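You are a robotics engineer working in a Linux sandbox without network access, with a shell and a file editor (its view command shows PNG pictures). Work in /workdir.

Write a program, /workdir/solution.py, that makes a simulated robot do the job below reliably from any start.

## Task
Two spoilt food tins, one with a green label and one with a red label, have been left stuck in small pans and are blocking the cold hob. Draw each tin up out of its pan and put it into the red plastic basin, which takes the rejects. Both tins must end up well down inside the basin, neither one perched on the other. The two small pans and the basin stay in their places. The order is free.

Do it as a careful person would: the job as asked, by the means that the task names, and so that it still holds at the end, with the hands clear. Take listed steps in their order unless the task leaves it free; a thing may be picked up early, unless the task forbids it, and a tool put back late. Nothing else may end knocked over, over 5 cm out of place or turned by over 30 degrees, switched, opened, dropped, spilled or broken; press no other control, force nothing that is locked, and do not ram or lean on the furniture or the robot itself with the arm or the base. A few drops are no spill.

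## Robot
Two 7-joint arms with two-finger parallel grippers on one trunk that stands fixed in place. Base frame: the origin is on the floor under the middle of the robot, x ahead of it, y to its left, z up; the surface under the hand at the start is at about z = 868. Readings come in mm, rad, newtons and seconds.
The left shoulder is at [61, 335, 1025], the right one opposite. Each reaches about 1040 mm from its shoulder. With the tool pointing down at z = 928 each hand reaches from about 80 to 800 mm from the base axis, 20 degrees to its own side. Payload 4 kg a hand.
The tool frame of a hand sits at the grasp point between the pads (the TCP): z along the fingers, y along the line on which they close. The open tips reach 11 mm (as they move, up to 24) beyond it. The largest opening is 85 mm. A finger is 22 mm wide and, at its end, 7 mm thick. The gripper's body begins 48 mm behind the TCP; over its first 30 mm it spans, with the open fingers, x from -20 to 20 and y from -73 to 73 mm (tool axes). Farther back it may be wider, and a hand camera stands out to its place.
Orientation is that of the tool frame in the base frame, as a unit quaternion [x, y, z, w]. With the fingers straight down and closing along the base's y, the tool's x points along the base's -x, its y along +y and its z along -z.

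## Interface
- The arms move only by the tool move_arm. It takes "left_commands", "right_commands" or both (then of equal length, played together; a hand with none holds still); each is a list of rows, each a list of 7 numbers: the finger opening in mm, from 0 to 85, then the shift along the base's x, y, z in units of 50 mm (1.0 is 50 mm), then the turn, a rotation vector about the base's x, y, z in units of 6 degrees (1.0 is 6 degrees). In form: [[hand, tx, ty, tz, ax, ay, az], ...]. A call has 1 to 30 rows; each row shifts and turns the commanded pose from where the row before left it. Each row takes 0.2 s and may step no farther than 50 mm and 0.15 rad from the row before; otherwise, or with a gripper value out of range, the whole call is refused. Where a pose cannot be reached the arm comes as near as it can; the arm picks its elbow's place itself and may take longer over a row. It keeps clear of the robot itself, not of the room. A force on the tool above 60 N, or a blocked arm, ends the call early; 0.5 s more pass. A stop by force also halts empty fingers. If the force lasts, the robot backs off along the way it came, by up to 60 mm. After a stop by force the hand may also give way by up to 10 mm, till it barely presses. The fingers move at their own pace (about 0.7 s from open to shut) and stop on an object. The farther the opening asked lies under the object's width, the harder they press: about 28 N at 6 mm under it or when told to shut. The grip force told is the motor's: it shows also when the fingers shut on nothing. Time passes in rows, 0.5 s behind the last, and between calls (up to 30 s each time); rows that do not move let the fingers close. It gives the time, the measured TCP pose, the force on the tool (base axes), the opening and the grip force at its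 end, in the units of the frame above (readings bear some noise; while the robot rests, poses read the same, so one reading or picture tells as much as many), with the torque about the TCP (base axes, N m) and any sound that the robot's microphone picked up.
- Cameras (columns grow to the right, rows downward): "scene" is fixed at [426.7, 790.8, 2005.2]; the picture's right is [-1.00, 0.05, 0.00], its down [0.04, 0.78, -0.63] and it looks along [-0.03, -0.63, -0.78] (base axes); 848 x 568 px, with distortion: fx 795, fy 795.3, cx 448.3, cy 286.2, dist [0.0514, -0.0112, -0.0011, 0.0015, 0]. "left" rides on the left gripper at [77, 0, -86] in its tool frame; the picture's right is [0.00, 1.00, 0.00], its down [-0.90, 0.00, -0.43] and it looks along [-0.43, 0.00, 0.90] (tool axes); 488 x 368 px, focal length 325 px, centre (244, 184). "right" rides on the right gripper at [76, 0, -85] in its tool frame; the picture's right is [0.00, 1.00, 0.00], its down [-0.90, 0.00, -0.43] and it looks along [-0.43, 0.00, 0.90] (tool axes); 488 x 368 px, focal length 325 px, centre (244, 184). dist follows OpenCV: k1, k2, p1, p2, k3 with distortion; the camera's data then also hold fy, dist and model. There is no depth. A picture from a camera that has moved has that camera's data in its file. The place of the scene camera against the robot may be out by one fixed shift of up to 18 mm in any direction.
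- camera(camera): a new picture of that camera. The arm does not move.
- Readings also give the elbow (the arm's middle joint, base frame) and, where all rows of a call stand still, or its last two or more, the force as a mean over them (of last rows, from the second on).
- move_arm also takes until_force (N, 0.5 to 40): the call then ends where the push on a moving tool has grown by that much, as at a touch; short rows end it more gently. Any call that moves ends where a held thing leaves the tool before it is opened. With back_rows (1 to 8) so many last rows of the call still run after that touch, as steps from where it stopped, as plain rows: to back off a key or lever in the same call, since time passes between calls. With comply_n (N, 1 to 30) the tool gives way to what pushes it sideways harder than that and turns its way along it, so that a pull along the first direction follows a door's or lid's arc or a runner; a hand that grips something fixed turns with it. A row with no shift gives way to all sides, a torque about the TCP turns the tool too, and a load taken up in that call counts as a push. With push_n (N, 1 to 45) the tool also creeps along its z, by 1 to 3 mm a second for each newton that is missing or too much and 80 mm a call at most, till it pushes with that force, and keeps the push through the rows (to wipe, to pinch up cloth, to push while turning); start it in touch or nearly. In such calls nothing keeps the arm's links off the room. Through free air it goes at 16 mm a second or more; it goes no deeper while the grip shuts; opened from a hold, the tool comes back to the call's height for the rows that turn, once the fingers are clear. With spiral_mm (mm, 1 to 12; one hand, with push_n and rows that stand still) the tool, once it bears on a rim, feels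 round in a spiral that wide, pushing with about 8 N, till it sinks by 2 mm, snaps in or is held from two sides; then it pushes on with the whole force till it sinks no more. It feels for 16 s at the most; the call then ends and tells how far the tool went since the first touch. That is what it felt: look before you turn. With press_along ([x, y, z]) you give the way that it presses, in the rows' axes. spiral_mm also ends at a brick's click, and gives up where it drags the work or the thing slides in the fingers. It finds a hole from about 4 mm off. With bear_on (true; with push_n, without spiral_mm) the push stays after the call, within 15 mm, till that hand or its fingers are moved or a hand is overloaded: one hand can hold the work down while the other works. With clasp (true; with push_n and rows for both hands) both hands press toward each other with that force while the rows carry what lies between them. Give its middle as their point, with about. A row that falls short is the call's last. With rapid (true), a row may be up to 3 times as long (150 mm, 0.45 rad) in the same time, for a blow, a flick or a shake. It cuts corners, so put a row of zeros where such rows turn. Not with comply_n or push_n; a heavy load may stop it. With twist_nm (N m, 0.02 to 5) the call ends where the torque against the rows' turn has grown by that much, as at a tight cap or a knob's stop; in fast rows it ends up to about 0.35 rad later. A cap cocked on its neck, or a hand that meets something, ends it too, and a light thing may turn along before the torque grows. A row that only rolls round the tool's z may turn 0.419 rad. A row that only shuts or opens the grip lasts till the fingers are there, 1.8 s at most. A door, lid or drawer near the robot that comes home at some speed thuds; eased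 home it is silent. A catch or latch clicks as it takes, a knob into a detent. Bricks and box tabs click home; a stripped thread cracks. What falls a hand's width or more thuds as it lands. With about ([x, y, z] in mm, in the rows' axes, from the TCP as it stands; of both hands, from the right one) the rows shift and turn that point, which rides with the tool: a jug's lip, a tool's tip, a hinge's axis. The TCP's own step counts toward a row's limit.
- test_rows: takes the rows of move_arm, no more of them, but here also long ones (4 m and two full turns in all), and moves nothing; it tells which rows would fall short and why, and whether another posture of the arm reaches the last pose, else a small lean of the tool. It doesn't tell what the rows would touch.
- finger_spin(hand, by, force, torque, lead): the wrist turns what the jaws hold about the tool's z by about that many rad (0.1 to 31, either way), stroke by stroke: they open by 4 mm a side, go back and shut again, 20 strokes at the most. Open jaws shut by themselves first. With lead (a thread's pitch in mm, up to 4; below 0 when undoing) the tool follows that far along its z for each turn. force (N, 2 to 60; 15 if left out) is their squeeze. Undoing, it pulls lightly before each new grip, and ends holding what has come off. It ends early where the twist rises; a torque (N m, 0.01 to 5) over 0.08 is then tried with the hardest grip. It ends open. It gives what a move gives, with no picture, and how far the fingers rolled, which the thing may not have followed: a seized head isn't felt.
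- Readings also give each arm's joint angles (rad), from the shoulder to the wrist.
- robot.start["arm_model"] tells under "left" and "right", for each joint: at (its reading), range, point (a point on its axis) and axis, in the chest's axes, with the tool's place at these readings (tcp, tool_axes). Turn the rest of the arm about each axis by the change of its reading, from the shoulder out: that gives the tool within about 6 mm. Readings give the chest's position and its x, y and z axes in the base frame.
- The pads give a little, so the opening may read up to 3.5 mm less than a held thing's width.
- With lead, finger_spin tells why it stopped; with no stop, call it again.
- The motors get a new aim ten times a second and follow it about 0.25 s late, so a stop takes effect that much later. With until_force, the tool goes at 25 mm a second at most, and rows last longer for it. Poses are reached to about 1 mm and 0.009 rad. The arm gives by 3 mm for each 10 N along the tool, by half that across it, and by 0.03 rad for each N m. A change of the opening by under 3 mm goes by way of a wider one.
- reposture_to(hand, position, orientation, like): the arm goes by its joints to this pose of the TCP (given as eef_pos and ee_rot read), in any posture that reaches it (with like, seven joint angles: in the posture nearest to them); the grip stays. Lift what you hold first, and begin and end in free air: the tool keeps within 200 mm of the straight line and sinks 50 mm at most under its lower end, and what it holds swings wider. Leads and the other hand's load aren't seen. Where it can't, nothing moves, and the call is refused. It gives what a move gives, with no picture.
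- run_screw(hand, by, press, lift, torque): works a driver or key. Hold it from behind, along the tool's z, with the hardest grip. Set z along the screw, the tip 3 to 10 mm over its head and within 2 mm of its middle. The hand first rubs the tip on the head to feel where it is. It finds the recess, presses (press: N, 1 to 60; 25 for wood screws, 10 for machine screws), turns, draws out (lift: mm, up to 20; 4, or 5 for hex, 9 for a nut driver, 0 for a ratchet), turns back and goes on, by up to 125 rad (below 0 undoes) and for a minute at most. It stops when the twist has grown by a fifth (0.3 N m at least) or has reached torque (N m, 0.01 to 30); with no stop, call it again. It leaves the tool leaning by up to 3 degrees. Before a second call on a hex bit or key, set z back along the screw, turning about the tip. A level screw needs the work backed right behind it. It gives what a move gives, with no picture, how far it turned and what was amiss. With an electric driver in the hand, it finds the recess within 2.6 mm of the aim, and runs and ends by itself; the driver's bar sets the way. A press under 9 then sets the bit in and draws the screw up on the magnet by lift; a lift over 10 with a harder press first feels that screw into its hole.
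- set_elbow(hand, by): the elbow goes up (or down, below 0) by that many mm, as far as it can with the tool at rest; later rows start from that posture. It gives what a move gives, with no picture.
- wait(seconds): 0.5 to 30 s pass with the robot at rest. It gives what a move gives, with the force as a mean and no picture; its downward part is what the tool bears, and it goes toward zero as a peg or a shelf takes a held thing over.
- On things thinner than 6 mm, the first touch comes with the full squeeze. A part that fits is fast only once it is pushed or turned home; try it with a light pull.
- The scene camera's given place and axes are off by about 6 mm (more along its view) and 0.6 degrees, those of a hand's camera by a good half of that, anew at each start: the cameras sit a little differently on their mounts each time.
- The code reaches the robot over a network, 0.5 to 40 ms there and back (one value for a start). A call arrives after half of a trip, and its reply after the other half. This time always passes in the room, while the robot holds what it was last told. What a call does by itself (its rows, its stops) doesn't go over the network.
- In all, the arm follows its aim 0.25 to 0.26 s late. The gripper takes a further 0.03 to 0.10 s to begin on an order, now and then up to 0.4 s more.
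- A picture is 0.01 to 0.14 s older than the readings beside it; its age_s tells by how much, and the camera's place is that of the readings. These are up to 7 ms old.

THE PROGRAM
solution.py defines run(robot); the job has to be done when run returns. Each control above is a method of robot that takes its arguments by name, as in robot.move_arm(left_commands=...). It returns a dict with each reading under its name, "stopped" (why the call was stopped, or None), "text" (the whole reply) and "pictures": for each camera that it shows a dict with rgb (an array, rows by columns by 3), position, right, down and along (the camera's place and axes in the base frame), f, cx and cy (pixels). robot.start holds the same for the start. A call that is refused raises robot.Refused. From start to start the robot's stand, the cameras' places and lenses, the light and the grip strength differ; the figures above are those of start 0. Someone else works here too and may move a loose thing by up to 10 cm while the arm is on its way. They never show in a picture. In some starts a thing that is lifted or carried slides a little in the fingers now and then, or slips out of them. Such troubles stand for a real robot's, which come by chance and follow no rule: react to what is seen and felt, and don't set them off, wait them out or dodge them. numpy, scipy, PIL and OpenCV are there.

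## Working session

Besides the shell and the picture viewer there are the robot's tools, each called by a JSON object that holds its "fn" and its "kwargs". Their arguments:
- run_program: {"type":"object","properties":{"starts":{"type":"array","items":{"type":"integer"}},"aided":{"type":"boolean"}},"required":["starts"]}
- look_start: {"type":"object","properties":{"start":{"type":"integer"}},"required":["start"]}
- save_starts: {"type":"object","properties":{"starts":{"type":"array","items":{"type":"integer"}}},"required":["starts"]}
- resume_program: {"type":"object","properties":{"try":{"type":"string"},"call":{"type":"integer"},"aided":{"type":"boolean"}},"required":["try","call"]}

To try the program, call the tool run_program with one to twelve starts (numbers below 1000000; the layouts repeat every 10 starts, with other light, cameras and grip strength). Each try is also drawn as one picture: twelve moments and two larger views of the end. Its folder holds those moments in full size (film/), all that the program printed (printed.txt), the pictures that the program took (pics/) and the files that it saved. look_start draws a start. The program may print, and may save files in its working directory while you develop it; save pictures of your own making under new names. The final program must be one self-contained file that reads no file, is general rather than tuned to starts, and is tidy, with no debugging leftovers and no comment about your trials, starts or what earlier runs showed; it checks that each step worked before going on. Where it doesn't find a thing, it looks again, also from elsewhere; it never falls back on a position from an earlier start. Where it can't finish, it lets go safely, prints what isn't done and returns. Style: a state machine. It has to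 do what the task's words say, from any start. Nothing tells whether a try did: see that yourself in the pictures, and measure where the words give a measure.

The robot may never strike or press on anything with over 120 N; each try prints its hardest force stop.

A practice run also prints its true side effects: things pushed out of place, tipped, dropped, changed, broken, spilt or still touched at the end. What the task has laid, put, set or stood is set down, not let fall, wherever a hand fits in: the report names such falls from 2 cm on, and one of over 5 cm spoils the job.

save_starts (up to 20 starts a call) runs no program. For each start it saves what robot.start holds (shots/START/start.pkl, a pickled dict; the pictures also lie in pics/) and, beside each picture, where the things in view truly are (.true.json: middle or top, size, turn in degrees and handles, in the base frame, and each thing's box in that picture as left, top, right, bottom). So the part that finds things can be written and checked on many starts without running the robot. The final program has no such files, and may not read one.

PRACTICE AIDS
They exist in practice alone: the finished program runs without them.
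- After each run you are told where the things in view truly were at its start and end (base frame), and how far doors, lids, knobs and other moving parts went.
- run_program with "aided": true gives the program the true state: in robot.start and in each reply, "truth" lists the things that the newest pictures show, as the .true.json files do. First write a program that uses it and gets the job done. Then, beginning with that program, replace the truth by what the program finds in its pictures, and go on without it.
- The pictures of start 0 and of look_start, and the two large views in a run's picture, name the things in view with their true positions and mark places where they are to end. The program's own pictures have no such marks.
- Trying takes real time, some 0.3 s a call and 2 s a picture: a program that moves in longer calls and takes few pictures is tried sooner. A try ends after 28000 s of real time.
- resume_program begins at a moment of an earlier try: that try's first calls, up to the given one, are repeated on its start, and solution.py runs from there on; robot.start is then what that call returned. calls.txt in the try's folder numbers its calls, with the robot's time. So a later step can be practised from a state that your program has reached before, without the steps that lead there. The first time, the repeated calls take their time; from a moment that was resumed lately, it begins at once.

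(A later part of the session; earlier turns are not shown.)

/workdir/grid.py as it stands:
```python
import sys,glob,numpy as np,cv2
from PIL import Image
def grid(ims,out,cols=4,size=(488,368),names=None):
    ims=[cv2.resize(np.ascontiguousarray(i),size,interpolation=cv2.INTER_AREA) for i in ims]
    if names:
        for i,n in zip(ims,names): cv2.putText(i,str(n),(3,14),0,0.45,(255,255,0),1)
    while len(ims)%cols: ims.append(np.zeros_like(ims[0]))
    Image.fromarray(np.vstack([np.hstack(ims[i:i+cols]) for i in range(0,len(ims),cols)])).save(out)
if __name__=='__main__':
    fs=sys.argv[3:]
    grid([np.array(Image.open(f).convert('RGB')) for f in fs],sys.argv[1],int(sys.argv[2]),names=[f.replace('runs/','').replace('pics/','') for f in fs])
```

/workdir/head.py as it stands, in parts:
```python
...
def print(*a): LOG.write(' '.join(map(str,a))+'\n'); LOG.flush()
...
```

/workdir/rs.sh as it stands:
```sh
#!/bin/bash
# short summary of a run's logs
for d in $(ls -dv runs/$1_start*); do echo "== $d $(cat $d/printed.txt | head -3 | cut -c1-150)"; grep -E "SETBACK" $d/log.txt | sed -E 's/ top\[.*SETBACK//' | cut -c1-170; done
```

{"fn": "run_program", "kwargs": {"starts": [23,24,25,26,27,28,29,30,31,32,33,34]}}

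```text
start 23: the program ran to its end; ended at 121 s after 77 calls; force stops 0; side effects: none; picture: runs/006_start23/film.png
truly, at the start (base frame, mm): food tin middle [427.0, 283.0, 970.0], turned 180.0 degrees; plastic basin middle [520.0, 70.0, 958.0], turned 180.0 degrees; food tin middle [428.0, -185.0, 970.0], turned 180.0 degrees; old milk pan middle [428.0, -147.0, 964.0], turned 180.0 degrees; simmer ring knob middle [304.0, -48.0, 876.0], turned to 0.0 degrees (shut 0.0, open 170.0); small ring knob middle [304.0, -120.0, 876.0], turned to 0.0 degrees (shut 0.0, open 170.0); wok ring knob middle [304.0, 27.0, 876.0], turned to 0.0 degrees (shut 0.0, open 170.0); hob spark button middle [309.0, -185.0, 872.0], slid to -0.0 (shut 0.0, open 4.0); steel milk pot middle [427.0, 283.0, 952.0], turned 180.0 degrees; large ring knob middle [304.0, 99.0, 876.0], turned to 0.0 degrees (shut 0.0, open 170.0); far pan support middle [524.0, -179.0, 890.0], turned 180.0 degrees; wok pan support middle [513.0, 70.0, 890.0], turned 180.0 degrees; simmer burner cap middle [610.0, -175.0, 896.0], turned 180.0 degrees; medium ring knob middle [304.0, 170.0, 876.0], turned to 0.0 degrees (shut 0.0, open 170.0); large burner cap middle [432.0, 292.0, 896.0], turned 180.0 degrees
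truly, at the end (base frame, mm): food tin middle [523.0, 113.0, 970.0], turned 177.0 degrees; plastic basin middle [520.0, 70.0, 958.0], turned 180.0 degrees; food tin middle [519.0, 26.0, 970.0], turned 175.0 degrees; steel milk pot middle [427.0, 283.0, 952.0], turned 180.0 degrees; large burner cap middle [432.0, 292.0, 896.0], turned 180.0 degrees; old milk pan middle [429.0, -148.0, 964.0], turned 180.0 degrees; hob spark button middle [309.0, -185.0, 872.0], slid to -0.0 (shut 0.0, open 4.0); medium ring knob middle [304.0, 170.0, 876.0], turned to 0.0 degrees (shut 0.0, open 170.0); fork middle [545.0, -465.0, 927.0], turned 180.0 degrees; near pan support middle [524.0, 289.0, 890.0], turned 180.0 degrees; small ring knob middle [304.0, -120.0, 876.0], turned to 0.0 degrees (shut 0.0, open 170.0); large ring knob middle [304.0, 99.0, 876.0], turned to 0.0 degrees (shut 0.0, open 170.0); far pan support middle [524.0, -179.0, 890.0], turned 180.0 degrees; medium burner cap middle [612.0, 295.0, 896.0], turned 180.0 degrees; simmer ring knob middle [304.0, -48.0, 876.0], turned to 0.0 degrees (shut 0.0, open 170.0); wok ring knob middle [304.0, 27.0, 876.0], turned to 0.0 degrees (shut 0.0, open 170.0)
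truly, parts that move: simmer ring knob turns from 0 (shut) to 170 (open) degrees: 0 at the start, 0 to 0 on the way, 0 at the end; small ring knob turns from 0 (shut) to 170 (open) degrees: 0 at the start, 0 to 0 on the way, 0 at the end; wok ring knob turns from 0 (shut) to 170 (open) degrees: 0 at the start, 0 to 0 on the way, 0 at the end; hob spark button slides from 0 (shut) to 4 (open) mm: -0 at the start, -0 to -0 on the way, -0 at the end; large ring knob turns from 0 (shut) to 170 (open) degrees: 0 at the start, 0 to 0 on the way, 0 at the end; medium ring knob turns from 0 (shut) to 170 (open) degrees: 0 at the start, 0 to 0 on the way, 0 at the end

start 24: the program ran to its end; ended at 104 s after 64 calls; force stops 0; side effects: none; picture: runs/006_start24/film.png
truly, at the start (base frame, mm): food tin middle [477.0, 233.0, 970.0], turned -180.0 degrees; plastic basin middle [570.0, 20.0, 958.0], turned -180.0 degrees; food tin middle [478.0, -235.0, 970.0], turned 180.0 degrees; old milk pan middle [478.0, -197.0, 964.0], turned 180.0 degrees; simmer ring knob middle [354.0, -98.0, 876.0], turned to 0.0 degrees (shut 0.0, open 170.0); wok ring knob middle [354.0, -23.0, 876.0], turned to 0.0 degrees (shut 0.0, open 170.0); small ring knob middle [354.0, -170.0, 876.0], turned to 0.0 degrees (shut 0.0, open 170.0); steel milk pot middle [477.0, 233.0, 952.0], turned -180.0 degrees; large ring knob middle [354.0, 49.0, 876.0], turned to 0.0 degrees (shut 0.0, open 170.0); hob spark button middle [359.0, -235.0, 872.0], slid to -0.0 (shut 0.0, open 4.0); medium ring knob middle [354.0, 120.0, 876.0], turned to 0.0 degrees (shut 0.0, open 170.0); wok pan support middle [563.0, 20.0, 890.0], turned 180.0 degrees; large burner cap middle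 [482.0, 242.0, 896.0], turned 180.0 degrees; far pan support middle [574.0, -228.0, 890.0], turned 180.0 degrees; hood lamp switch middle [448.0, -215.0, 1589.0], slid to 0.0 (shut 0.0, open 16.0); simmer burner cap middle [660.0, -225.0, 896.0], turned 180.0 degrees
truly, at the end (base frame, mm): food tin middle [571.0, 65.0, 970.0], turned -180.0 degrees; plastic basin middle [570.0, 20.0, 958.0], turned 180.0 degrees; food tin middle [572.0, -22.0, 970.0], turned -180.0 degrees; steel milk pot middle [477.0, 233.0, 952.0], turned -180.0 degrees; old milk pan middle [478.0, -197.0, 964.0], turned -180.0 degrees; hob spark button middle [359.0, -235.0, 872.0], slid to -0.0 (shut 0.0, open 4.0); large burner cap middle [482.0, 242.0, 896.0], turned 180.0 degrees; small ring knob middle [354.0, -170.0, 876.0], turned to 0.0 degrees (shut 0.0, open 170.0); medium ring knob middle [354.0, 120.0, 876.0], turned to 0.0 degrees (shut 0.0, open 170.0); simmer ring knob middle [354.0, -98.0, 876.0], turned to 0.0 degrees (shut 0.0, open 170.0); far pan support middle [574.0, -228.0, 890.0], turned 180.0 degrees; near pan support middle [574.0, 240.0, 890.0], turned 180.0 degrees; fork middle [595.0, -515.0, 927.0], turned 180.0 degrees; large ring knob middle [354.0, 49.0, 876.0], turned to 0.0 degrees (shut 0.0, open 170.0); wok ring knob middle [354.0, -23.0, 876.0], turned to 0.0 degrees (shut 0.0, open 170.0); simmer burner cap middle [660.0, -225.0, 896.0], turned 180.0 degrees
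truly, parts that move: simmer ring knob turns from 0 (shut) to 170 (open) degrees: 0 at the start, 0 to 0 on the way, 0 at the end; wok ring knob turns from 0 (shut) to 170 (open) degrees: 0 at the start, 0 to 0 on the way, 0 at the end; small ring knob turns from 0 (shut) to 170 (open) degrees: 0 at the start, 0 to 0 on the way, 0 at the end; large ring knob turns from 0 (shut) to 170 (open) degrees: 0 at the start, 0 to 0 on the way, 0 at the end; hob spark button slides from 0 (shut) to 4 (open) mm: -0 at the start, -0 to -0 on the way, -0 at the end; medium ring knob turns from 0 (shut) to 170 (open) degrees: 0 at the start, 0 to 0 on the way, 0 at the end; hood lamp switch slides from 0 (shut) to 16 (open) mm: 0 at the start, 0 to 0 on the way, 0 at the end

start 25: the program ran to its end; ended at 103 s after 64 calls; force stops 0; side effects: none; picture: runs/006_start25/film.png
truly, at the start (base frame, mm): food tin middle [427.0, 233.0, 970.0], turned 180.0 degrees; plastic basin middle [520.0, 20.0, 958.0], turned 180.0 degrees; food tin middle [428.0, -235.0, 970.0], turned 180.0 degrees; steel milk pot middle [427.0, 233.0, 952.0], turned 180.0 degrees; old milk pan middle [428.0, -197.0, 964.0], turned 180.0 degrees; medium ring knob middle [304.0, 120.0, 876.0], turned to 0.0 degrees (shut 0.0, open 170.0); large burner cap middle [432.0, 242.0, 896.0], turned 180.0 degrees; simmer ring knob middle [304.0, -98.0, 876.0], turned to 0.0 degrees (shut 0.0, open 170.0); wok ring knob middle [304.0, -23.0, 876.0], turned to 0.0 degrees (shut 0.0, open 170.0); small ring knob middle [304.0, -170.0, 876.0], turned to 0.0 degrees (shut 0.0, open 170.0); large ring knob middle [304.0, 49.0, 876.0], turned to 0.0 degrees (shut 0.0, open 170.0);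 hob spark button middle [309.0, -235.0, 872.0], slid to -0.0 (shut 0.0, open 4.0); wok pan support middle [513.0, 20.0, 890.0], turned 180.0 degrees; near pan support middle [524.0, 239.0, 890.0], turned 180.0 degrees; far pan support middle [524.0, -229.0, 890.0], turned 180.0 degrees; simmer burner cap middle [610.0, -225.0, 896.0], turned 180.0 degrees
truly, at the end (base frame, mm): food tin middle [524.0, 62.0, 970.0], turned -179.0 degrees; plastic basin middle [520.0, 20.0, 958.0], turned 180.0 degrees; food tin middle [520.0, -23.0, 970.0], turned 180.0 degrees; steel milk pot middle [427.0, 233.0, 952.0], turned 180.0 degrees; old milk pan middle [428.0, -197.0, 964.0], turned 180.0 degrees; large burner cap middle [432.0, 242.0, 896.0], turned 180.0 degrees; hob spark button middle [309.0, -235.0, 872.0], slid to -0.0 (shut 0.0, open 4.0); small ring knob middle [304.0, -170.0, 876.0], turned to 0.0 degrees (shut 0.0, open 170.0); medium ring knob middle [304.0, 120.0, 876.0], turned to 0.0 degrees (shut 0.0, open 170.0); near pan support middle [524.0, 239.0, 890.0], turned 180.0 degrees; far pan support middle [524.0, -229.0, 890.0], turned 180.0 degrees; simmer ring knob middle [304.0, -98.0, 876.0], turned to 0.0 degrees (shut 0.0, open 170.0); fork middle [545.0, -515.0, 927.0], turned 180.0 degrees; large ring knob middle [304.0, 49.0, 876.0], turned to 0.0 degrees (shut 0.0, open 170.0); medium burner cap middle [612.0, 245.0, 896.0], turned 180.0 degrees; simmer burner cap middle [610.0, -225.0, 896.0], turned 180.0 degrees
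truly, parts that move: medium ring knob turns from 0 (shut) to 170 (open) degrees: 0 at the start, 0 to 0 on the way, 0 at the end; simmer ring knob turns from 0 (shut) to 170 (open) degrees: 0 at the start, 0 to 0 on the way, 0 at the end; wok ring knob turns from 0 (shut) to 170 (open) degrees: 0 at the start, 0 to 0 on the way, 0 at the end; small ring knob turns from 0 (shut) to 170 (open) degrees: 0 at the start, 0 to 0 on the way, 0 at the end; large ring knob turns from 0 (shut) to 170 (open) degrees: 0 at the start, 0 to 0 on the way, 0 at the end; hob spark button slides from 0 (shut) to 4 (open) mm: -0 at the start, -0 to -0 on the way, -0 at the end

start 26: the program ran to its end; ended at 103 s after 64 calls; force stops 0; side effects: none; picture: runs/006_start26/film.png
truly, at the start (base frame, mm): food tin middle [427.0, 283.0, 970.0], turned -180.0 degrees; plastic basin middle [520.0, 70.0, 958.0], turned -180.0 degrees; food tin middle [428.0, -185.0, 970.0], turned 180.0 degrees; old milk pan middle [428.0, -147.0, 964.0], turned 180.0 degrees; steel milk pot middle [427.0, 283.0, 952.0], turned -180.0 degrees; medium ring knob middle [304.0, 170.0, 876.0], turned to 0.0 degrees (shut 0.0, open 170.0); simmer ring knob middle [304.0, -48.0, 876.0], turned to 0.0 degrees (shut 0.0, open 170.0); small ring knob middle [304.0, -120.0, 876.0], turned to 0.0 degrees (shut 0.0, open 170.0); large ring knob middle [304.0, 99.0, 876.0], turned to 0.0 degrees (shut 0.0, open 170.0); large burner cap middle [432.0, 292.0, 896.0], turned 180.0 degrees; wok ring knob middle [304.0, 27.0, 876.0], turned to 0.0 degrees (shut 0.0, open 170.0); hob spark button middle [309.0, -185.0, 872.0], slid to -0.0 (shut 0.0, open 4.0); far pan support middle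 [524.0, -178.0, 890.0], turned 180.0 degrees; wok pan support middle [513.0, 70.0, 890.0], turned 180.0 degrees; near pan support middle [524.0, 289.0, 890.0], turned 180.0 degrees; simmer burner cap middle [610.0, -175.0, 896.0], turned 180.0 degrees
truly, at the end (base frame, mm): food tin middle [522.0, 114.0, 970.0], turned 180.0 degrees; plastic basin middle [520.0, 70.0, 958.0], turned 180.0 degrees; food tin middle [518.0, 29.0, 970.0], turned -177.0 degrees; steel milk pot middle [427.0, 283.0, 952.0], turned -180.0 degrees; large burner cap middle [432.0, 292.0, 896.0], turned 180.0 degrees; old milk pan middle [428.0, -147.0, 964.0], turned -180.0 degrees; hob spark button middle [309.0, -185.0, 872.0], slid to -0.0 (shut 0.0, open 4.0); medium ring knob middle [304.0, 170.0, 876.0], turned to 0.0 degrees (shut 0.0, open 170.0); fork middle [545.0, -465.0, 927.0], turned 180.0 degrees; near pan support middle [524.0, 290.0, 890.0], turned -180.0 degrees; small ring knob middle [304.0, -120.0, 876.0], turned to 0.0 degrees (shut 0.0, open 170.0); large ring knob middle [304.0, 99.0, 876.0], turned to 0.0 degrees (shut 0.0, open 170.0); far pan support middle [524.0, -179.0, 890.0], turned -180.0 degrees; medium burner cap middle [612.0, 295.0, 896.0], turned 180.0 degrees; simmer ring knob middle [304.0, -48.0, 876.0], turned to 0.0 degrees (shut 0.0, open 170.0); wok ring knob middle [304.0, 27.0, 876.0], turned to 0.0 degrees (shut 0.0, open 170.0)
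truly, parts that move: medium ring knob turns from 0 (shut) to 170 (open) degrees: 0 at the start, 0 to 0 on the way, 0 at the end; simmer ring knob turns from 0 (shut) to 170 (open) degrees: 0 at the start, 0 to 0 on the way, 0 at the end; small ring knob turns from 0 (shut) to 170 (open) degrees: 0 at the start, 0 to 0 on the way, 0 at the end; large ring knob turns from 0 (shut) to 170 (open) degrees: 0 at the start, 0 to 0 on the way, 0 at the end; wok ring knob turns from 0 (shut) to 170 (open) degrees: 0 at the start, 0 to 0 on the way, 0 at the end; hob spark button slides from 0 (shut) to 4 (open) mm: -0 at the start, -0 to -0 on the way, -0 at the end

start 27: the program ran to its end; ended at 103 s after 64 calls; force stops 0; side effects: none; picture: runs/006_start27/film.png
truly, at the start (base frame, mm): food tin middle [477.0, 233.0, 970.0], turned 180.0 degrees; plastic basin middle [570.0, 20.0, 958.0], turned 180.0 degrees; food tin middle [478.0, -235.0, 970.0], turned 180.0 degrees; old milk pan middle [478.0, -197.0, 964.0], turned 180.0 degrees; steel milk pot middle [477.0, 233.0, 952.0], turned 180.0 degrees; simmer ring knob middle [354.0, -98.0, 876.0], turned to 0.0 degrees (shut 0.0, open 170.0); medium ring knob middle [354.0, 120.0, 876.0], turned to 0.0 degrees (shut 0.0, open 170.0); small ring knob middle [354.0, -170.0, 876.0], turned to 0.0 degrees (shut 0.0, open 170.0); wok ring knob middle [354.0, -23.0, 876.0], turned to 0.0 degrees (shut 0.0, open 170.0); large burner cap middle [482.0, 242.0, 896.0], turned 180.0 degrees; large ring knob middle [354.0, 49.0, 876.0], turned to 0.0 degrees (shut 0.0, open 170.0); hob spark button middle [359.0, -235.0, 872.0], slid to -0.0 (shut 0.0, open 4.0); wok pan support middle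 [563.0, 20.0, 890.0], turned 180.0 degrees; far pan support middle [574.0, -229.0, 890.0], turned 180.0 degrees; near pan support middle [574.0, 239.0, 890.0], turned 180.0 degrees; simmer burner cap middle [660.0, -225.0, 896.0], turned 180.0 degrees
truly, at the end (base frame, mm): food tin middle [572.0, 64.0, 970.0], turned 180.0 degrees; plastic basin middle [570.0, 20.0, 958.0], turned 180.0 degrees; food tin middle [573.0, -21.0, 970.0], turned 180.0 degrees; steel milk pot middle [477.0, 233.0, 952.0], turned 180.0 degrees; old milk pan middle [478.0, -197.0, 964.0], turned 180.0 degrees; hob spark button middle [359.0, -235.0, 872.0], slid to -0.0 (shut 0.0, open 4.0); large burner cap middle [482.0, 242.0, 896.0], turned 180.0 degrees; small ring knob middle [354.0, -170.0, 876.0], turned to 0.0 degrees (shut 0.0, open 170.0); medium ring knob middle [354.0, 120.0, 876.0], turned to 0.0 degrees (shut 0.0, open 170.0); simmer ring knob middle [354.0, -98.0, 876.0], turned to 0.0 degrees (shut 0.0, open 170.0); near pan support middle [574.0, 239.0, 890.0], turned 180.0 degrees; far pan support middle [574.0, -229.0, 890.0], turned 180.0 degrees; fork middle [595.0, -515.0, 927.0], turned 180.0 degrees; large ring knob middle [354.0, 49.0, 876.0], turned to 0.0 degrees (shut 0.0, open 170.0); wok ring knob middle [354.0, -23.0, 876.0], turned to 0.0 degrees (shut 0.0, open 170.0); medium burner cap middle [662.0, 245.0, 896.0], turned 180.0 degrees
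truly, parts that move: simmer ring knob turns from 0 (shut) to 170 (open) degrees: 0 at the start, 0 to 0 on the way, 0 at the end; medium ring knob turns from 0 (shut) to 170 (open) degrees: 0 at the start, 0 to 0 on the way, 0 at the end; small ring knob turns from 0 (shut) to 170 (open) degrees: 0 at the start, 0 to 0 on the way, 0 at the end; wok ring knob turns from 0 (shut) to 170 (open) degrees: 0 at the start, 0 to 0 on the way, 0 at the end; large ring knob turns from 0 (shut) to 170 (open) degrees: 0 at the start, 0 to 0 on the way, 0 at the end; hob spark button slides from 0 (shut) to 4 (open) mm: -0 at the start, -0 to -0 on the way, -0 at the end

start 28: the program ran to its end; ended at 103 s after 64 calls; force stops 0; side effects: none; picture: runs/006_start28/film.png
truly, at the start (base frame, mm): food tin middle [427.0, 233.0, 970.0], turned 180.0 degrees; plastic basin middle [520.0, 20.0, 958.0], turned 180.0 degrees; food tin middle [428.0, -235.0, 970.0], turned 180.0 degrees; steel milk pot middle [427.0, 233.0, 952.0], turned 180.0 degrees; old milk pan middle [428.0, -197.0, 964.0], turned 180.0 degrees; large burner cap middle [432.0, 242.0, 896.0], turned 180.0 degrees; simmer ring knob middle [304.0, -98.0, 876.0], turned to 0.0 degrees (shut 0.0, open 170.0); medium ring knob middle [304.0, 120.0, 876.0], turned to 0.0 degrees (shut 0.0, open 170.0); wok ring knob middle [304.0, -23.0, 876.0], turned to 0.0 degrees (shut 0.0, open 170.0); small ring knob middle [304.0, -170.0, 876.0], turned to 0.0 degrees (shut 0.0, open 170.0); large ring knob middle [304.0, 49.0, 876.0], turned to 0.0 degrees (shut 0.0, open 170.0); hob spark button middle [309.0, -235.0, 872.0], slid to -0.0 (shut 0.0, open 4.0); wok pan support middle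 [513.0, 20.0, 890.0], turned 180.0 degrees; near pan support middle [524.0, 239.0, 890.0], turned 180.0 degrees; far pan support middle [524.0, -229.0, 890.0], turned 180.0 degrees; simmer burner cap middle [610.0, -225.0, 896.0], turned 180.0 degrees
truly, at the end (base frame, mm): food tin middle [523.0, 64.0, 970.0], turned 180.0 degrees; plastic basin middle [520.0, 20.0, 958.0], turned 180.0 degrees; food tin middle [523.0, -21.0, 970.0], turned 180.0 degrees; steel milk pot middle [427.0, 233.0, 952.0], turned 180.0 degrees; old milk pan middle [428.0, -197.0, 964.0], turned 180.0 degrees; large burner cap middle [432.0, 242.0, 896.0], turned 180.0 degrees; hob spark button middle [309.0, -235.0, 872.0], slid to -0.0 (shut 0.0, open 4.0); small ring knob middle [304.0, -170.0, 876.0], turned to 0.0 degrees (shut 0.0, open 170.0); medium ring knob middle [304.0, 120.0, 876.0], turned to 0.0 degrees (shut 0.0, open 170.0); near pan support middle [524.0, 239.0, 890.0], turned 180.0 degrees; far pan support middle [524.0, -229.0, 890.0], turned 180.0 degrees; fork middle [545.0, -515.0, 927.0], turned 180.0 degrees; simmer ring knob middle [304.0, -98.0, 876.0], turned to 0.0 degrees (shut 0.0, open 170.0); large ring knob middle [304.0, 49.0, 876.0], turned to 0.0 degrees (shut 0.0, open 170.0); medium burner cap middle [612.0, 245.0, 896.0], turned 180.0 degrees; simmer burner cap middle [610.0, -225.0, 896.0], turned 180.0 degrees
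truly, parts that move: simmer ring knob turns from 0 (shut) to 170 (open) degrees: 0 at the start, 0 to 0 on the way, 0 at the end; medium ring knob turns from 0 (shut) to 170 (open) degrees: 0 at the start, 0 to 0 on the way, 0 at the end; wok ring knob turns from 0 (shut) to 170 (open) degrees: 0 at the start, 0 to 0 on the way, 0 at the end; small ring knob turns from 0 (shut) to 170 (open) degrees: 0 at the start, 0 to 0 on the way, 0 at the end; large ring knob turns from 0 (shut) to 170 (open) degrees: 0 at the start, 0 to 0 on the way, 0 at the end; hob spark button slides from 0 (shut) to 4 (open) mm: -0 at the start, -0 to -0 on the way, -0 at the end

start 29: the program ran to its end; ended at 104 s after 64 calls; force stops 0; side effects: none; picture: runs/006_start29/film.png
truly, at the start (base frame, mm): food tin middle [427.0, 283.0, 970.0], turned 180.0 degrees; plastic basin middle [520.0, 70.0, 958.0], turned 180.0 degrees; food tin middle [428.0, -185.0, 970.0], turned 180.0 degrees; steel milk pot middle [427.0, 283.0, 952.0], turned 180.0 degrees; old milk pan middle [428.0, -147.0, 964.0], turned 180.0 degrees; large burner cap middle [432.0, 292.0, 896.0], turned 180.0 degrees; simmer ring knob middle [304.0, -48.0, 876.0], turned to 0.0 degrees (shut 0.0, open 170.0); wok ring knob middle [304.0, 27.0, 876.0], turned to 0.0 degrees (shut 0.0, open 170.0); small ring knob middle [304.0, -120.0, 876.0], turned to 0.0 degrees (shut 0.0, open 170.0); medium ring knob middle [304.0, 170.0, 876.0], turned to 0.0 degrees (shut 0.0, open 170.0); near pan support middle [524.0, 289.0, 890.0], turned 180.0 degrees; large ring knob middle [304.0, 99.0, 876.0], turned to 0.0 degrees (shut 0.0, open 170.0); wok pan support middle [513.0, 70.0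, 890.0], turned 180.0 degrees; hob spark button middle [309.0, -185.0, 872.0], slid to -0.0 (shut 0.0, open 4.0); far pan support middle [524.0, -179.0, 890.0], turned 180.0 degrees; medium burner cap middle [612.0, 295.0, 896.0], turned 180.0 degrees
truly, at the end (base frame, mm): food tin middle [522.0, 114.0, 970.0], turned -173.0 degrees; plastic basin middle [520.0, 70.0, 958.0], turned 180.0 degrees; food tin middle [522.0, 29.0, 970.0], turned -180.0 degrees; steel milk pot middle [427.0, 283.0, 952.0], turned 180.0 degrees; large burner cap middle [432.0, 292.0, 896.0], turned 180.0 degrees; old milk pan middle [428.0, -147.0, 964.0], turned 180.0 degrees; hob spark button middle [309.0, -185.0, 872.0], slid to -0.0 (shut 0.0, open 4.0); medium ring knob middle [304.0, 170.0, 876.0], turned to 0.0 degrees (shut 0.0, open 170.0); fork middle [545.0, -465.0, 927.0], turned 180.0 degrees; near pan support middle [524.0, 289.0, 890.0], turned 180.0 degrees; small ring knob middle [304.0, -120.0, 876.0], turned to 0.0 degrees (shut 0.0, open 170.0); large ring knob middle [304.0, 99.0, 876.0], turned to 0.0 degrees (shut 0.0, open 170.0); far pan support middle [524.0, -179.0, 890.0], turned 180.0 degrees; medium burner cap middle [612.0, 295.0, 896.0], turned 180.0 degrees; simmer ring knob middle [304.0, -48.0, 876.0], turned to 0.0 degrees (shut 0.0, open 170.0); wok ring knob middle [304.0, 27.0, 876.0], turned to 0.0 degrees (shut 0.0, open 170.0)
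truly, parts that move: simmer ring knob turns from 0 (shut) to 170 (open) degrees: 0 at the start, 0 to 0 on the way, 0 at the end; wok ring knob turns from 0 (shut) to 170 (open) degrees: 0 at the start, 0 to 0 on the way, 0 at the end; small ring knob turns from 0 (shut) to 170 (open) degrees: 0 at the start, 0 to 0 on the way, 0 at the end; medium ring knob turns from 0 (shut) to 170 (open) degrees: 0 at the start, 0 to 0 on the way, 0 at the end; large ring knob turns from 0 (shut) to 170 (open) degrees: 0 at the start, 0 to 0 on the way, 0 at the end; hob spark button slides from 0 (shut) to 4 (open) mm: -0 at the start, -0 to -0 on the way, -0 at the end

start 30: the program ran to its end; ended at 121 s after 77 calls; force stops 0; side effects: none; picture: runs/006_start30/film.png
truly, at the start (base frame, mm): food tin middle [427.0, 283.0, 970.0], turned 180.0 degrees; plastic basin middle [520.0, 70.0, 958.0], turned 180.0 degrees; food tin middle [428.0, -185.0, 970.0], turned 180.0 degrees; old milk pan middle [428.0, -147.0, 964.0], turned 180.0 degrees; steel milk pot middle [427.0, 283.0, 952.0], turned 180.0 degrees; small ring knob middle [304.0, -120.0, 876.0], turned to 0.0 degrees (shut 0.0, open 170.0); simmer ring knob middle [304.0, -48.0, 876.0], turned to 0.0 degrees (shut 0.0, open 170.0); hob spark button middle [309.0, -185.0, 872.0], slid to -0.0 (shut 0.0, open 4.0); wok ring knob middle [304.0, 27.0, 876.0], turned to 0.0 degrees (shut 0.0, open 170.0); medium ring knob middle [304.0, 170.0, 876.0], turned to 0.0 degrees (shut 0.0, open 170.0); far pan support middle [524.0, -179.0, 890.0], turned 180.0 degrees; large burner cap middle [432.0, 292.0, 896.0], turned 180.0 degrees; large ring knob middle [304.0, 99.0, 876.0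], turned to 0.0 degrees (shut 0.0, open 170.0); wok pan support middle [513.0, 70.0, 890.0], turned 180.0 degrees; simmer burner cap middle [610.0, -175.0, 896.0], turned 180.0 degrees; near pan support middle [524.0, 289.0, 890.0], turned 180.0 degrees
truly, at the end (base frame, mm): food tin middle [521.0, 114.0, 970.0], turned 179.0 degrees; plastic basin middle [520.0, 70.0, 958.0], turned 180.0 degrees; steel milk pot middle [427.0, 283.0, 952.0], turned 180.0 degrees; large burner cap middle [432.0, 292.0, 896.0], turned 180.0 degrees; old milk pan middle [428.0, -147.0, 964.0], turned 180.0 degrees; hob spark button middle [309.0, -185.0, 872.0], slid to -0.0 (shut 0.0, open 4.0); medium ring knob middle [304.0, 170.0, 876.0], turned to 0.0 degrees (shut 0.0, open 170.0); fork middle [545.0, -465.0, 927.0], turned 180.0 degrees; near pan support middle [524.0, 289.0, 890.0], turned 180.0 degrees; small ring knob middle [304.0, -120.0, 876.0], turned to 0.0 degrees (shut 0.0, open 170.0); large ring knob middle [304.0, 99.0, 876.0], turned to 0.0 degrees (shut 0.0, open 170.0); far pan support middle [524.0, -179.0, 890.0], turned 180.0 degrees; medium burner cap middle [612.0, 295.0, 896.0], turned 180.0 degrees; simmer ring knob middle [304.0, -48.0, 876.0], turned to 0.0 degrees (shut 0.0, open 170.0); wok ring knob middle [304.0, 27.0, 876.0], turned to 0.0 degrees (shut 0.0, open 170.0); simmer burner cap middle [610.0, -175.0, 896.0], turned 180.0 degrees
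truly, parts that move: small ring knob turns from 0 (shut) to 170 (open) degrees: 0 at the start, 0 to 0 on the way, 0 at the end; simmer ring knob turns from 0 (shut) to 170 (open) degrees: 0 at the start, 0 to 0 on the way, 0 at the end; hob spark button slides from 0 (shut) to 4 (open) mm: -0 at the start, -0 to -0 on the way, -0 at the end; wok ring knob turns from 0 (shut) to 170 (open) degrees: 0 at the start, 0 to 0 on the way, 0 at the end; medium ring knob turns from 0 (shut) to 170 (open) degrees: 0 at the start, 0 to 0 on the way, 0 at the end; large ring knob turns from 0 (shut) to 170 (open) degrees: 0 at the start, 0 to 0 on the way, 0 at the end

start 31: the program ran to its end; ended at 104 s after 64 calls; force stops 0; side effects: none; picture: runs/006_start31/film.png
truly, at the start (base frame, mm): food tin middle [477.0, 233.0, 970.0], turned 180.0 degrees; plastic basin middle [570.0, 20.0, 958.0], turned 180.0 degrees; food tin middle [478.0, -235.0, 970.0], turned 180.0 degrees; old milk pan middle [478.0, -197.0, 964.0], turned 180.0 degrees; steel milk pot middle [477.0, 233.0, 952.0], turned 180.0 degrees; simmer ring knob middle [354.0, -98.0, 876.0], turned to 0.0 degrees (shut 0.0, open 170.0); medium ring knob middle [354.0, 120.0, 876.0], turned to 0.0 degrees (shut 0.0, open 170.0); small ring knob middle [354.0, -170.0, 876.0], turned to 0.0 degrees (shut 0.0, open 170.0); wok ring knob middle [354.0, -23.0, 876.0], turned to 0.0 degrees (shut 0.0, open 170.0); large ring knob middle [354.0, 49.0, 876.0], turned to 0.0 degrees (shut 0.0, open 170.0); large burner cap middle [482.0, 242.0, 896.0], turned 180.0 degrees; hob spark button middle [359.0, -235.0, 872.0], slid to -0.0 (shut 0.0, open 4.0); far pan support middle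 [574.0, -229.0, 890.0], turned 180.0 degrees; near pan support middle [574.0, 239.0, 890.0], turned 180.0 degrees; wok pan support middle [563.0, 20.0, 890.0], turned 180.0 degrees; simmer burner cap middle [660.0, -225.0, 896.0], turned 180.0 degrees
truly, at the end (base frame, mm): food tin middle [571.0, 64.0, 970.0], turned -180.0 degrees; plastic basin middle [570.0, 20.0, 958.0], turned 180.0 degrees; food tin middle [573.0, -22.0, 970.0], turned 180.0 degrees; steel milk pot middle [477.0, 233.0, 952.0], turned 180.0 degrees; old milk pan middle [478.0, -197.0, 964.0], turned 180.0 degrees; hob spark button middle [359.0, -235.0, 872.0], slid to -0.0 (shut 0.0, open 4.0); large burner cap middle [482.0, 242.0, 896.0], turned 180.0 degrees; small ring knob middle [354.0, -170.0, 876.0], turned to 0.0 degrees (shut 0.0, open 170.0); medium ring knob middle [354.0, 120.0, 876.0], turned to 0.0 degrees (shut 0.0, open 170.0); simmer ring knob middle [354.0, -98.0, 876.0], turned to 0.0 degrees (shut 0.0, open 170.0); near pan support middle [574.0, 239.0, 890.0], turned 180.0 degrees; far pan support middle [574.0, -229.0, 890.0], turned 180.0 degrees; fork middle [595.0, -515.0, 927.0], turned 180.0 degrees; large ring knob middle [354.0, 49.0, 876.0], turned to 0.0 degrees (shut 0.0, open 170.0); wok ring knob middle [354.0, -23.0, 876.0], turned to 0.0 degrees (shut 0.0, open 170.0); medium burner cap middle [662.0, 245.0, 896.0], turned 180.0 degrees
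truly, parts that move: simmer ring knob turns from 0 (shut) to 170 (open) degrees: 0 at the start, 0 to 0 on the way, 0 at the end; medium ring knob turns from 0 (shut) to 170 (open) degrees: 0 at the start, 0 to 0 on the way, 0 at the end; small ring knob turns from 0 (shut) to 170 (open) degrees: 0 at the start, 0 to 0 on the way, 0 at the end; wok ring knob turns from 0 (shut) to 170 (open) degrees: 0 at the start, 0 to 0 on the way, 0 at the end; large ring knob turns from 0 (shut) to 170 (open) degrees: 0 at the start, 0 to 0 on the way, 0 at the end; hob spark button slides from 0 (shut) to 4 (open) mm: -0 at the start, -0 to -0 on the way, -0 at the end

start 32: the program ran to its end; ended at 101 s after 64 calls; force stops 0; side effects: none; picture: runs/006_start32/film.png
truly, at the start (base frame, mm): food tin middle [427.0, 233.0, 970.0], turned 180.0 degrees; plastic basin middle [520.0, 20.0, 958.0], turned 180.0 degrees; food tin middle [428.0, -235.0, 970.0], turned 180.0 degrees; old milk pan middle [428.0, -197.0, 964.0], turned 180.0 degrees; steel milk pot middle [427.0, 233.0, 952.0], turned 180.0 degrees; large burner cap middle [432.0, 242.0, 896.0], turned 180.0 degrees; simmer ring knob middle [304.0, -98.0, 876.0], turned to 0.0 degrees (shut 0.0, open 170.0); medium ring knob middle [304.0, 120.0, 876.0], turned to 0.0 degrees (shut 0.0, open 170.0); small ring knob middle [304.0, -170.0, 876.0], turned to 0.0 degrees (shut 0.0, open 170.0); wok ring knob middle [304.0, -23.0, 876.0], turned to 0.0 degrees (shut 0.0, open 170.0); hob spark button middle [309.0, -235.0, 872.0], slid to -0.0 (shut 0.0, open 4.0); large ring knob middle [304.0, 49.0, 876.0], turned to 0.0 degrees (shut 0.0, open 170.0); far pan support middle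 [524.0, -229.0, 890.0], turned 180.0 degrees; near pan support middle [524.0, 239.0, 890.0], turned 180.0 degrees; wok pan support middle [513.0, 20.0, 890.0], turned 180.0 degrees; simmer burner cap middle [610.0, -225.0, 896.0], turned 180.0 degrees
truly, at the end (base frame, mm): food tin middle [523.0, 63.0, 970.0], turned 180.0 degrees; plastic basin middle [520.0, 20.0, 958.0], turned 180.0 degrees; food tin middle [522.0, -21.0, 970.0], turned 180.0 degrees; steel milk pot middle [427.0, 233.0, 952.0], turned 180.0 degrees; old milk pan middle [428.0, -197.0, 964.0], turned 180.0 degrees; large burner cap middle [432.0, 242.0, 896.0], turned 180.0 degrees; hob spark button middle [309.0, -235.0, 872.0], slid to -0.0 (shut 0.0, open 4.0); small ring knob middle [304.0, -170.0, 876.0], turned to 0.0 degrees (shut 0.0, open 170.0); medium ring knob middle [304.0, 120.0, 876.0], turned to 0.0 degrees (shut 0.0, open 170.0); near pan support middle [524.0, 239.0, 890.0], turned 180.0 degrees; far pan support middle [524.0, -229.0, 890.0], turned 180.0 degrees; fork middle [545.0, -515.0, 927.0], turned 180.0 degrees; simmer ring knob middle [304.0, -98.0, 876.0], turned to 0.0 degrees (shut 0.0, open 170.0); large ring knob middle [304.0, 49.0, 876.0], turned to 0.0 degrees (shut 0.0, open 170.0); medium burner cap middle [612.0, 245.0, 896.0], turned 180.0 degrees; simmer burner cap middle [610.0, -225.0, 896.0], turned 180.0 degrees
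truly, parts that move: simmer ring knob turns from 0 (shut) to 170 (open) degrees: 0 at the start, 0 to 0 on the way, 0 at the end; medium ring knob turns from 0 (shut) to 170 (open) degrees: 0 at the start, 0 to 0 on the way, 0 at the end; small ring knob turns from 0 (shut) to 170 (open) degrees: 0 at the start, 0 to 0 on the way, 0 at the end; wok ring knob turns from 0 (shut) to 170 (open) degrees: 0 at the start, 0 to 0 on the way, 0 at the end; hob spark button slides from 0 (shut) to 4 (open) mm: -0 at the start, -0 to -0 on the way, -0 at the end; large ring knob turns from 0 (shut) to 170 (open) degrees: 0 at the start, 0 to 0 on the way, 0 at the end

start 33: the program ran to its end; ended at 105 s after 64 calls; force stops 0; side effects: none; picture: runs/006_start33/film.png
truly, at the start (base frame, mm): food tin middle [427.0, 283.0, 970.0], turned 180.0 degrees; plastic basin middle [520.0, 70.0, 958.0], turned 180.0 degrees; food tin middle [428.0, -185.0, 970.0], turned 180.0 degrees; steel milk pot middle [427.0, 283.0, 952.0], turned 180.0 degrees; old milk pan middle [428.0, -147.0, 964.0], turned 180.0 degrees; large burner cap middle [432.0, 292.0, 896.0], turned 180.0 degrees; medium ring knob middle [304.0, 170.0, 876.0], turned to 0.0 degrees (shut 0.0, open 170.0); near pan support middle [524.0, 289.0, 890.0], turned 180.0 degrees; simmer ring knob middle [304.0, -48.0, 876.0], turned to 0.0 degrees (shut 0.0, open 170.0); small ring knob middle [304.0, -120.0, 876.0], turned to 0.0 degrees (shut 0.0, open 170.0); wok ring knob middle [304.0, 27.0, 876.0], turned to 0.0 degrees (shut 0.0, open 170.0); large ring knob middle [304.0, 99.0, 876.0], turned to 0.0 degrees (shut 0.0, open 170.0); medium burner cap middle [612.0, 295.0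, 896.0], turned 180.0 degrees; hob spark button middle [309.0, -185.0, 872.0], slid to -0.0 (shut 0.0, open 4.0); wok pan support middle [513.0, 70.0, 890.0], turned 180.0 degrees; far pan support middle [524.0, -179.0, 890.0], turned 180.0 degrees
truly, at the end (base frame, mm): food tin middle [522.0, 114.0, 970.0], turned 180.0 degrees; plastic basin middle [520.0, 70.0, 958.0], turned 180.0 degrees; food tin middle [521.0, 26.0, 970.0], turned -171.0 degrees; steel milk pot middle [427.0, 283.0, 952.0], turned 180.0 degrees; large burner cap middle [432.0, 292.0, 896.0], turned 180.0 degrees; old milk pan middle [428.0, -147.0, 964.0], turned 180.0 degrees; hob spark button middle [309.0, -185.0, 872.0], slid to -0.0 (shut 0.0, open 4.0); medium ring knob middle [304.0, 170.0, 876.0], turned to 0.0 degrees (shut 0.0, open 170.0); fork middle [545.0, -465.0, 927.0], turned 180.0 degrees; near pan support middle [524.0, 289.0, 890.0], turned 180.0 degrees; small ring knob middle [304.0, -120.0, 876.0], turned to 0.0 degrees (shut 0.0, open 170.0); large ring knob middle [304.0, 99.0, 876.0], turned to 0.0 degrees (shut 0.0, open 170.0); far pan support middle [524.0, -179.0, 890.0], turned 180.0 degrees; medium burner cap middle [612.0, 295.0, 896.0], turned 180.0 degrees; simmer ring knob middle [304.0, -48.0, 876.0], turned to 0.0 degrees (shut 0.0, open 170.0); wok ring knob middle [304.0, 27.0, 876.0], turned to 0.0 degrees (shut 0.0, open 170.0)
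truly, parts that move: medium ring knob turns from 0 (shut) to 170 (open) degrees: 0 at the start, 0 to 0 on the way, 0 at the end; simmer ring knob turns from 0 (shut) to 170 (open) degrees: 0 at the start, 0 to 0 on the way, 0 at the end; small ring knob turns from 0 (shut) to 170 (open) degrees: 0 at the start, 0 to 0 on the way, 0 at the end; wok ring knob turns from 0 (shut) to 170 (open) degrees: 0 at the start, 0 to 0 on the way, 0 at the end; large ring knob turns from 0 (shut) to 170 (open) degrees: 0 at the start, 0 to 0 on the way, 0 at the end; hob spark button slides from 0 (shut) to 4 (open) mm: -0 at the start, -0 to -0 on the way, -0 at the end

start 34: the program ran to its end; ended at 122 s after 77 calls; force stops 0; side effects: none; picture: runs/006_start34/film.png
truly, at the start (base frame, mm): food tin middle [477.0, 233.0, 970.0], turned 180.0 degrees; plastic basin middle [570.0, 20.0, 958.0], turned 180.0 degrees; food tin middle [478.0, -235.0, 970.0], turned 180.0 degrees; old milk pan middle [478.0, -197.0, 964.0], turned 180.0 degrees; simmer ring knob middle [354.0, -98.0, 876.0], turned to 0.0 degrees (shut 0.0, open 170.0); steel milk pot middle [477.0, 233.0, 952.0], turned 180.0 degrees; small ring knob middle [354.0, -170.0, 876.0], turned to 0.0 degrees (shut 0.0, open 170.0); wok ring knob middle [354.0, -23.0, 876.0], turned to 0.0 degrees (shut 0.0, open 170.0); large ring knob middle [354.0, 49.0, 876.0], turned to 0.0 degrees (shut 0.0, open 170.0); hob spark button middle [359.0, -235.0, 872.0], slid to -0.0 (shut 0.0, open 4.0); medium ring knob middle [354.0, 120.0, 876.0], turned to 0.0 degrees (shut 0.0, open 170.0); large burner cap middle [482.0, 242.0, 896.0], turned 180.0 degrees; wok pan support middle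 [563.0, 20.0, 890.0], turned 180.0 degrees; far pan support middle [574.0, -229.0, 890.0], turned 180.0 degrees; near pan support middle [574.0, 239.0, 890.0], turned 180.0 degrees; simmer burner cap middle [660.0, -225.0, 896.0], turned 180.0 degrees
truly, at the end (base frame, mm): food tin middle [572.0, 63.0, 970.0], turned 174.0 degrees; plastic basin middle [570.0, 20.0, 958.0], turned 180.0 degrees; food tin middle [571.0, -22.0, 970.0], turned 180.0 degrees; steel milk pot middle [481.0, 232.0, 952.0], turned 180.0 degrees; old milk pan middle [478.0, -197.0, 964.0], turned 180.0 degrees; hob spark button middle [359.0, -235.0, 872.0], slid to -0.0 (shut 0.0, open 4.0); small ring knob middle [354.0, -170.0, 876.0], turned to 0.0 degrees (shut 0.0, open 170.0); large burner cap middle [482.0, 242.0, 896.0], turned 180.0 degrees; simmer ring knob middle [354.0, -98.0, 876.0], turned to 0.0 degrees (shut 0.0, open 170.0); far pan support middle [574.0, -229.0, 890.0], turned 180.0 degrees; near pan support middle [574.0, 239.0, 890.0], turned 180.0 degrees; fork middle [595.0, -515.0, 927.0], turned 180.0 degrees; simmer burner cap middle [660.0, -225.0, 896.0], turned 180.0 degrees; medium burner cap middle [662.0, 245.0, 896.0], turned 180.0 degrees
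truly, parts that move: simmer ring knob turns from 0 (shut) to 170 (open) degrees: 0 at the start, 0 to 0 on the way, 0 at the end; small ring knob turns from 0 (shut) to 170 (open) degrees: 0 at the start, 0 to 0 on the way, 0 at the end; wok ring knob turns from 0 (shut) to 170 (open) degrees: 0 at the start, 0 to 0 on the way, 0 at the end; large ring knob turns from 0 (shut) to 170 (open) degrees: 0 at the start, 0 to 0 on the way, 0 at the end; hob spark button slides from 0 (shut) to 4 (open) mm: -0 at the start, -0 to -0 on the way, -0 at the end; medium ring knob turns from 0 (shut) to 170 (open) degrees: 0 at the start, 0 to 0 on the way, 0 at the end
```

```bash
cd /workdir && ./rs.sh 006
```

```text
== runs/006_start23 
  76.1 red   right LIFT     ->RECOVER   tcp[ 425.8 -184.  1126.1] w0.1 stopped in row 7 (right hand): the held thing left the tool; the commanded pose is now the measured
== runs/006_start24 
== runs/006_start25 
== runs/006_start26 
== runs/006_start27 
== runs/006_start28 
== runs/006_start29 
== runs/006_start30 
  31.2 green left  LIFT     ->RECOVER   tcp[ 426.4  284.1 1109.5] w0.1 stopped in row 7 (left hand): the held thing left the tool; the commanded pose is now the measured 
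== runs/006_start31 
== runs/006_start32 
== runs/006_start33 
== runs/006_start34 
  33.4 green left  LIFT     ->RECOVER   tcp[ 476.1  234.2 1128. ] w0.1 stopped in row 7 (left hand): the held thing left the tool; the commanded pose is now the measured 
```

```bash
cd /workdir; tail -8 runs/006_start30/log.txt | cut -c1-170; ls runs/006_start30/film runs/006_start30/pics | tr '\n' ' '; python3 grid.py v/a.png 2 $(ls runs/006_start30/film/*.* | grep -E 'png|jpg' | tail -1) $(ls runs/006_start30/pics/*.png | tail -1)
```

```text
        stop [523.7  28.4 998.7] [ 0.  -0.1 -2.3] ['stopped in row 11 (right hand): the force on the tool changed by as much as was asked; the commanded pose now ']
 109.2 red   right LOWER    ->RELEASE   tcp[523.7  28.4 998.7] w73.9 top[ 428.1 -185.7 1021.3] basin[ 521.7   68.4 1002.9] foot[-1.4 -1.1 88.7]  
 112.3 red   right RELEASE  ->INSPECT   tcp[ 523.5   28.4 1130.5] w85.1 top[ 522.5   27.4 1018. ] basin[ 521.7   68.4 1002.9] foot[-1.4 -1.1 88.7]  
        find_basin [ 519.2   70.4 1005.7] ['0.67']
        find_lids [array([ 519.4,  112.8, 1024.1]), array([ 521.9,   29.9, 1025. ])] ['1.73', '1.37', '0.53', '0.47']
 114.8 red   right INSPECT  ->CHOOSE    tcp[ 471.3   68.5 1128.7] w85.1 top[ 521.9   29.9 1025. ] basin[ 519.2   70.4 1005.7] foot[-1.4 -1.1 88.7]  
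 114.8 red   right CHOOSE   ->FINISH    tcp[ 471.3   68.5 1128.7] w85.1 top[ 521.9   29.9 1025. ] basin[ 519.2   70.4 1005.7] foot[-1.4 -1.1 88.7]  
 120.9 red   right FINISH   ->DONE      tcp[ 319.3 -330.3 1130.2] w85.1 top[ 521.9   29.9 1025. ] basin[ 519.2   70.4 1005.7] foot[-1.4 -1.1 88.7]  
runs/006_start30/film: 00_0s.png 01_11s.png 02_24s.png 03_29s.png 04_41s.png 05_54s.png 06_66s.png 07_81s.png 08_93s.png 09_99s.png 10_112s.png 11_121s.png  runs/006_start30/pics: 000_left.json 000_left.png 000_right.json 000_right.png 000_scene.json 000_scene.png 007_left.json 007_left.png 010_left.json 010_left.png 012_left.json 012_left.png 015_left.json 015_left.png 017_left.json 017_left.png 019_left.json 019_left.png 024_left.json 024_left.png 033_left.json 033_left.png 036_left.json 036_left.png 041_left.json 041_left.png 045_left.json 045_left.png 048_left.json 048_left.png 057_left.json 057_left.png 062_right.json 062_right.png 064_right.json 064_right.png 067_right.json 067_right.png 069_right.json 069_right.png 071_right.json 071_right.png 076_right.json 076_right.png 081_right.json 081_right.png 084_right.json 084_right.png 093_right.json 093_right.png 
```

View /workdir/v/a.png

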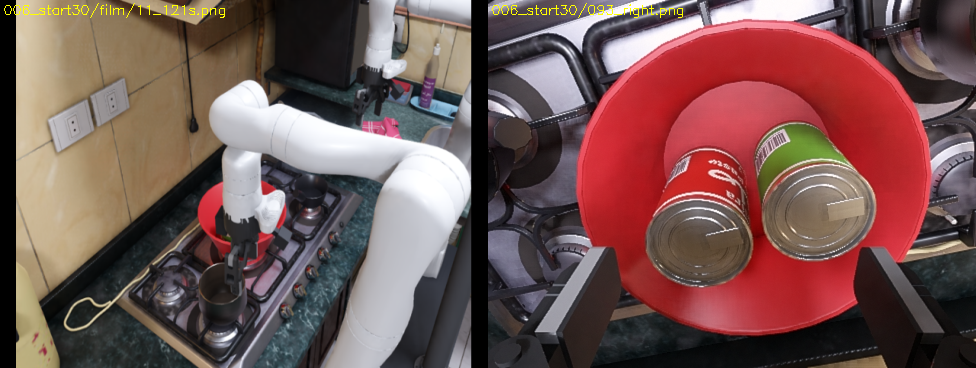

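```bash
cd /workdir && cat > margins.py <<'E'
import re,glob,sys,numpy as np
np.set_printoptions(precision=1,suppress=True,linewidth=220)
num=lambda s:[float(x) for x in re.findall(r'-?\d+\.?\d*',s)]
D={}
def add(k,v):D.setdefault(k,[]).append(v)
for pat in sys.argv[1:]:
 for f in sorted(glob.glob(f'runs/{pat}_start*/log.txt')):
    buf=[]
    for l in open(f):
        if l.startswith('        '): buf.append(l.strip()); continue
        m=re.match(r'\s*[\d.]+ (\w+)\s+\w+\s+(\w+)\s*->(\w+)',l)
        if not m: continue
        c,st,nx=m.groups()
        for b in buf:
            w=b.split()[0]
            if w in('find_lids','find_basin','fit_tin_in_hand'):
                sc=num(b[b.rfind('['):])
                if w=='find_lids':
                    for s in sc: add((w,st,c,'true' if s>1 else 'false'),s)
                elif sc: add((w,st,c),sc[-1])
            if w=='load' : add((w,st),num(b)[0])
            if w=='stop' and st=='LOWER': add(('touch z',),num(b)[2])
            if w=='stop' and st not in('LOWER','LIFT'): print(f,st,b[:150])
        if nx!='RECOVER' and st in('GRASP','LIFT','CARRY'): add(('footz',st),num(l.split('foot')[1])[2]); add(('footx',st),num(l.split('foot')[1])[0])
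        if st=='CALIBRATE': add(('cal top z',),num(l.split('top')[1])[2]); add(('|shift|',),np.linalg.norm(num(l.split('shift')[1])[:3]))
        if st=='GRASP': add(('width',),num(l.split('] w')[1])[0]); add(('grasp z',),num(l.split('tcp')[1])[2])
        if st=='CARRY': add(('rim z',),num(l.split('basin')[1])[2])
        buf=[]
for k in sorted(D): v=D[k];print(' '.join(k).ljust(34),len(v),'%.2f %.2f %.2f'%(min(v),np.median(v),max(v)))
E
python3 margins.py 006
```

```text
cal top z                          24 1019.30 1022.80 1024.00
find_basin CARRY green             12 0.28 0.30 0.33
find_basin CARRY red               12 0.29 0.32 0.35
find_basin INSPECT green           12 0.65 0.68 0.72
find_basin INSPECT red             12 0.63 0.67 0.71
find_basin SURVEY green            12 0.64 0.67 0.71
find_lids AIM green false          42 0.30 0.53 0.85
find_lids AIM green true           14 2.00 2.09 2.13
find_lids AIM red false            39 0.31 0.42 0.79
find_lids AIM red true             13 1.88 1.99 2.05
find_lids CALIBRATE green false    108 0.27 0.52 0.85
find_lids CALIBRATE green true     36 1.85 2.05 2.21
find_lids CALIBRATE red false      106 0.29 0.47 0.80
find_lids CALIBRATE red true       38 1.02 1.85 2.12
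find_lids CARRY red false          36 0.24 0.45 0.61
find_lids CARRY red true           12 1.27 1.44 1.58
find_lids INSPECT green false      36 0.33 0.56 0.94
find_lids INSPECT green true       12 1.53 1.75 1.91
find_lids INSPECT red false        24 0.35 0.53 0.70
find_lids INSPECT red true         24 1.32 1.54 1.88
find_lids SEARCH green false       42 0.29 0.56 0.74
find_lids SEARCH green true        14 1.58 1.80 2.11
find_lids SEARCH red false         39 0.41 0.57 0.72
find_lids SEARCH red true          13 1.18 1.52 1.90
fit_tin_in_hand CARRY green        12 3.48 3.75 4.00
fit_tin_in_hand CARRY red          12 2.66 2.98 3.23
fit_tin_in_hand GRASP green        14 3.35 3.50 3.75
fit_tin_in_hand GRASP red          13 2.60 3.03 3.24
fit_tin_in_hand LIFT green         12 3.24 3.43 3.75
fit_tin_in_hand LIFT red           12 2.68 3.03 3.21
footx CARRY                        24 -1.50 0.10 2.30
footx GRASP                        27 -1.40 0.50 1.90
footx LIFT                         24 -1.60 -0.40 1.40
footz CARRY                        24 86.40 88.80 97.20
footz GRASP                        27 85.40 88.10 89.70
footz LIFT                         24 87.10 89.30 96.00
grasp z                            27 998.00 1002.20 1003.70
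load AIM                           27 -0.27 -0.06 0.34
load LIFT                          24 4.15 4.49 4.75
load RECOVER                       3 -0.32 0.01 0.21
rim z                              24 999.30 1002.85 1004.80
touch z                            24 998.10 1002.75 1011.20
width                              27 73.60 74.00 74.50
|shift|                            24 1.36 3.80 15.15
```

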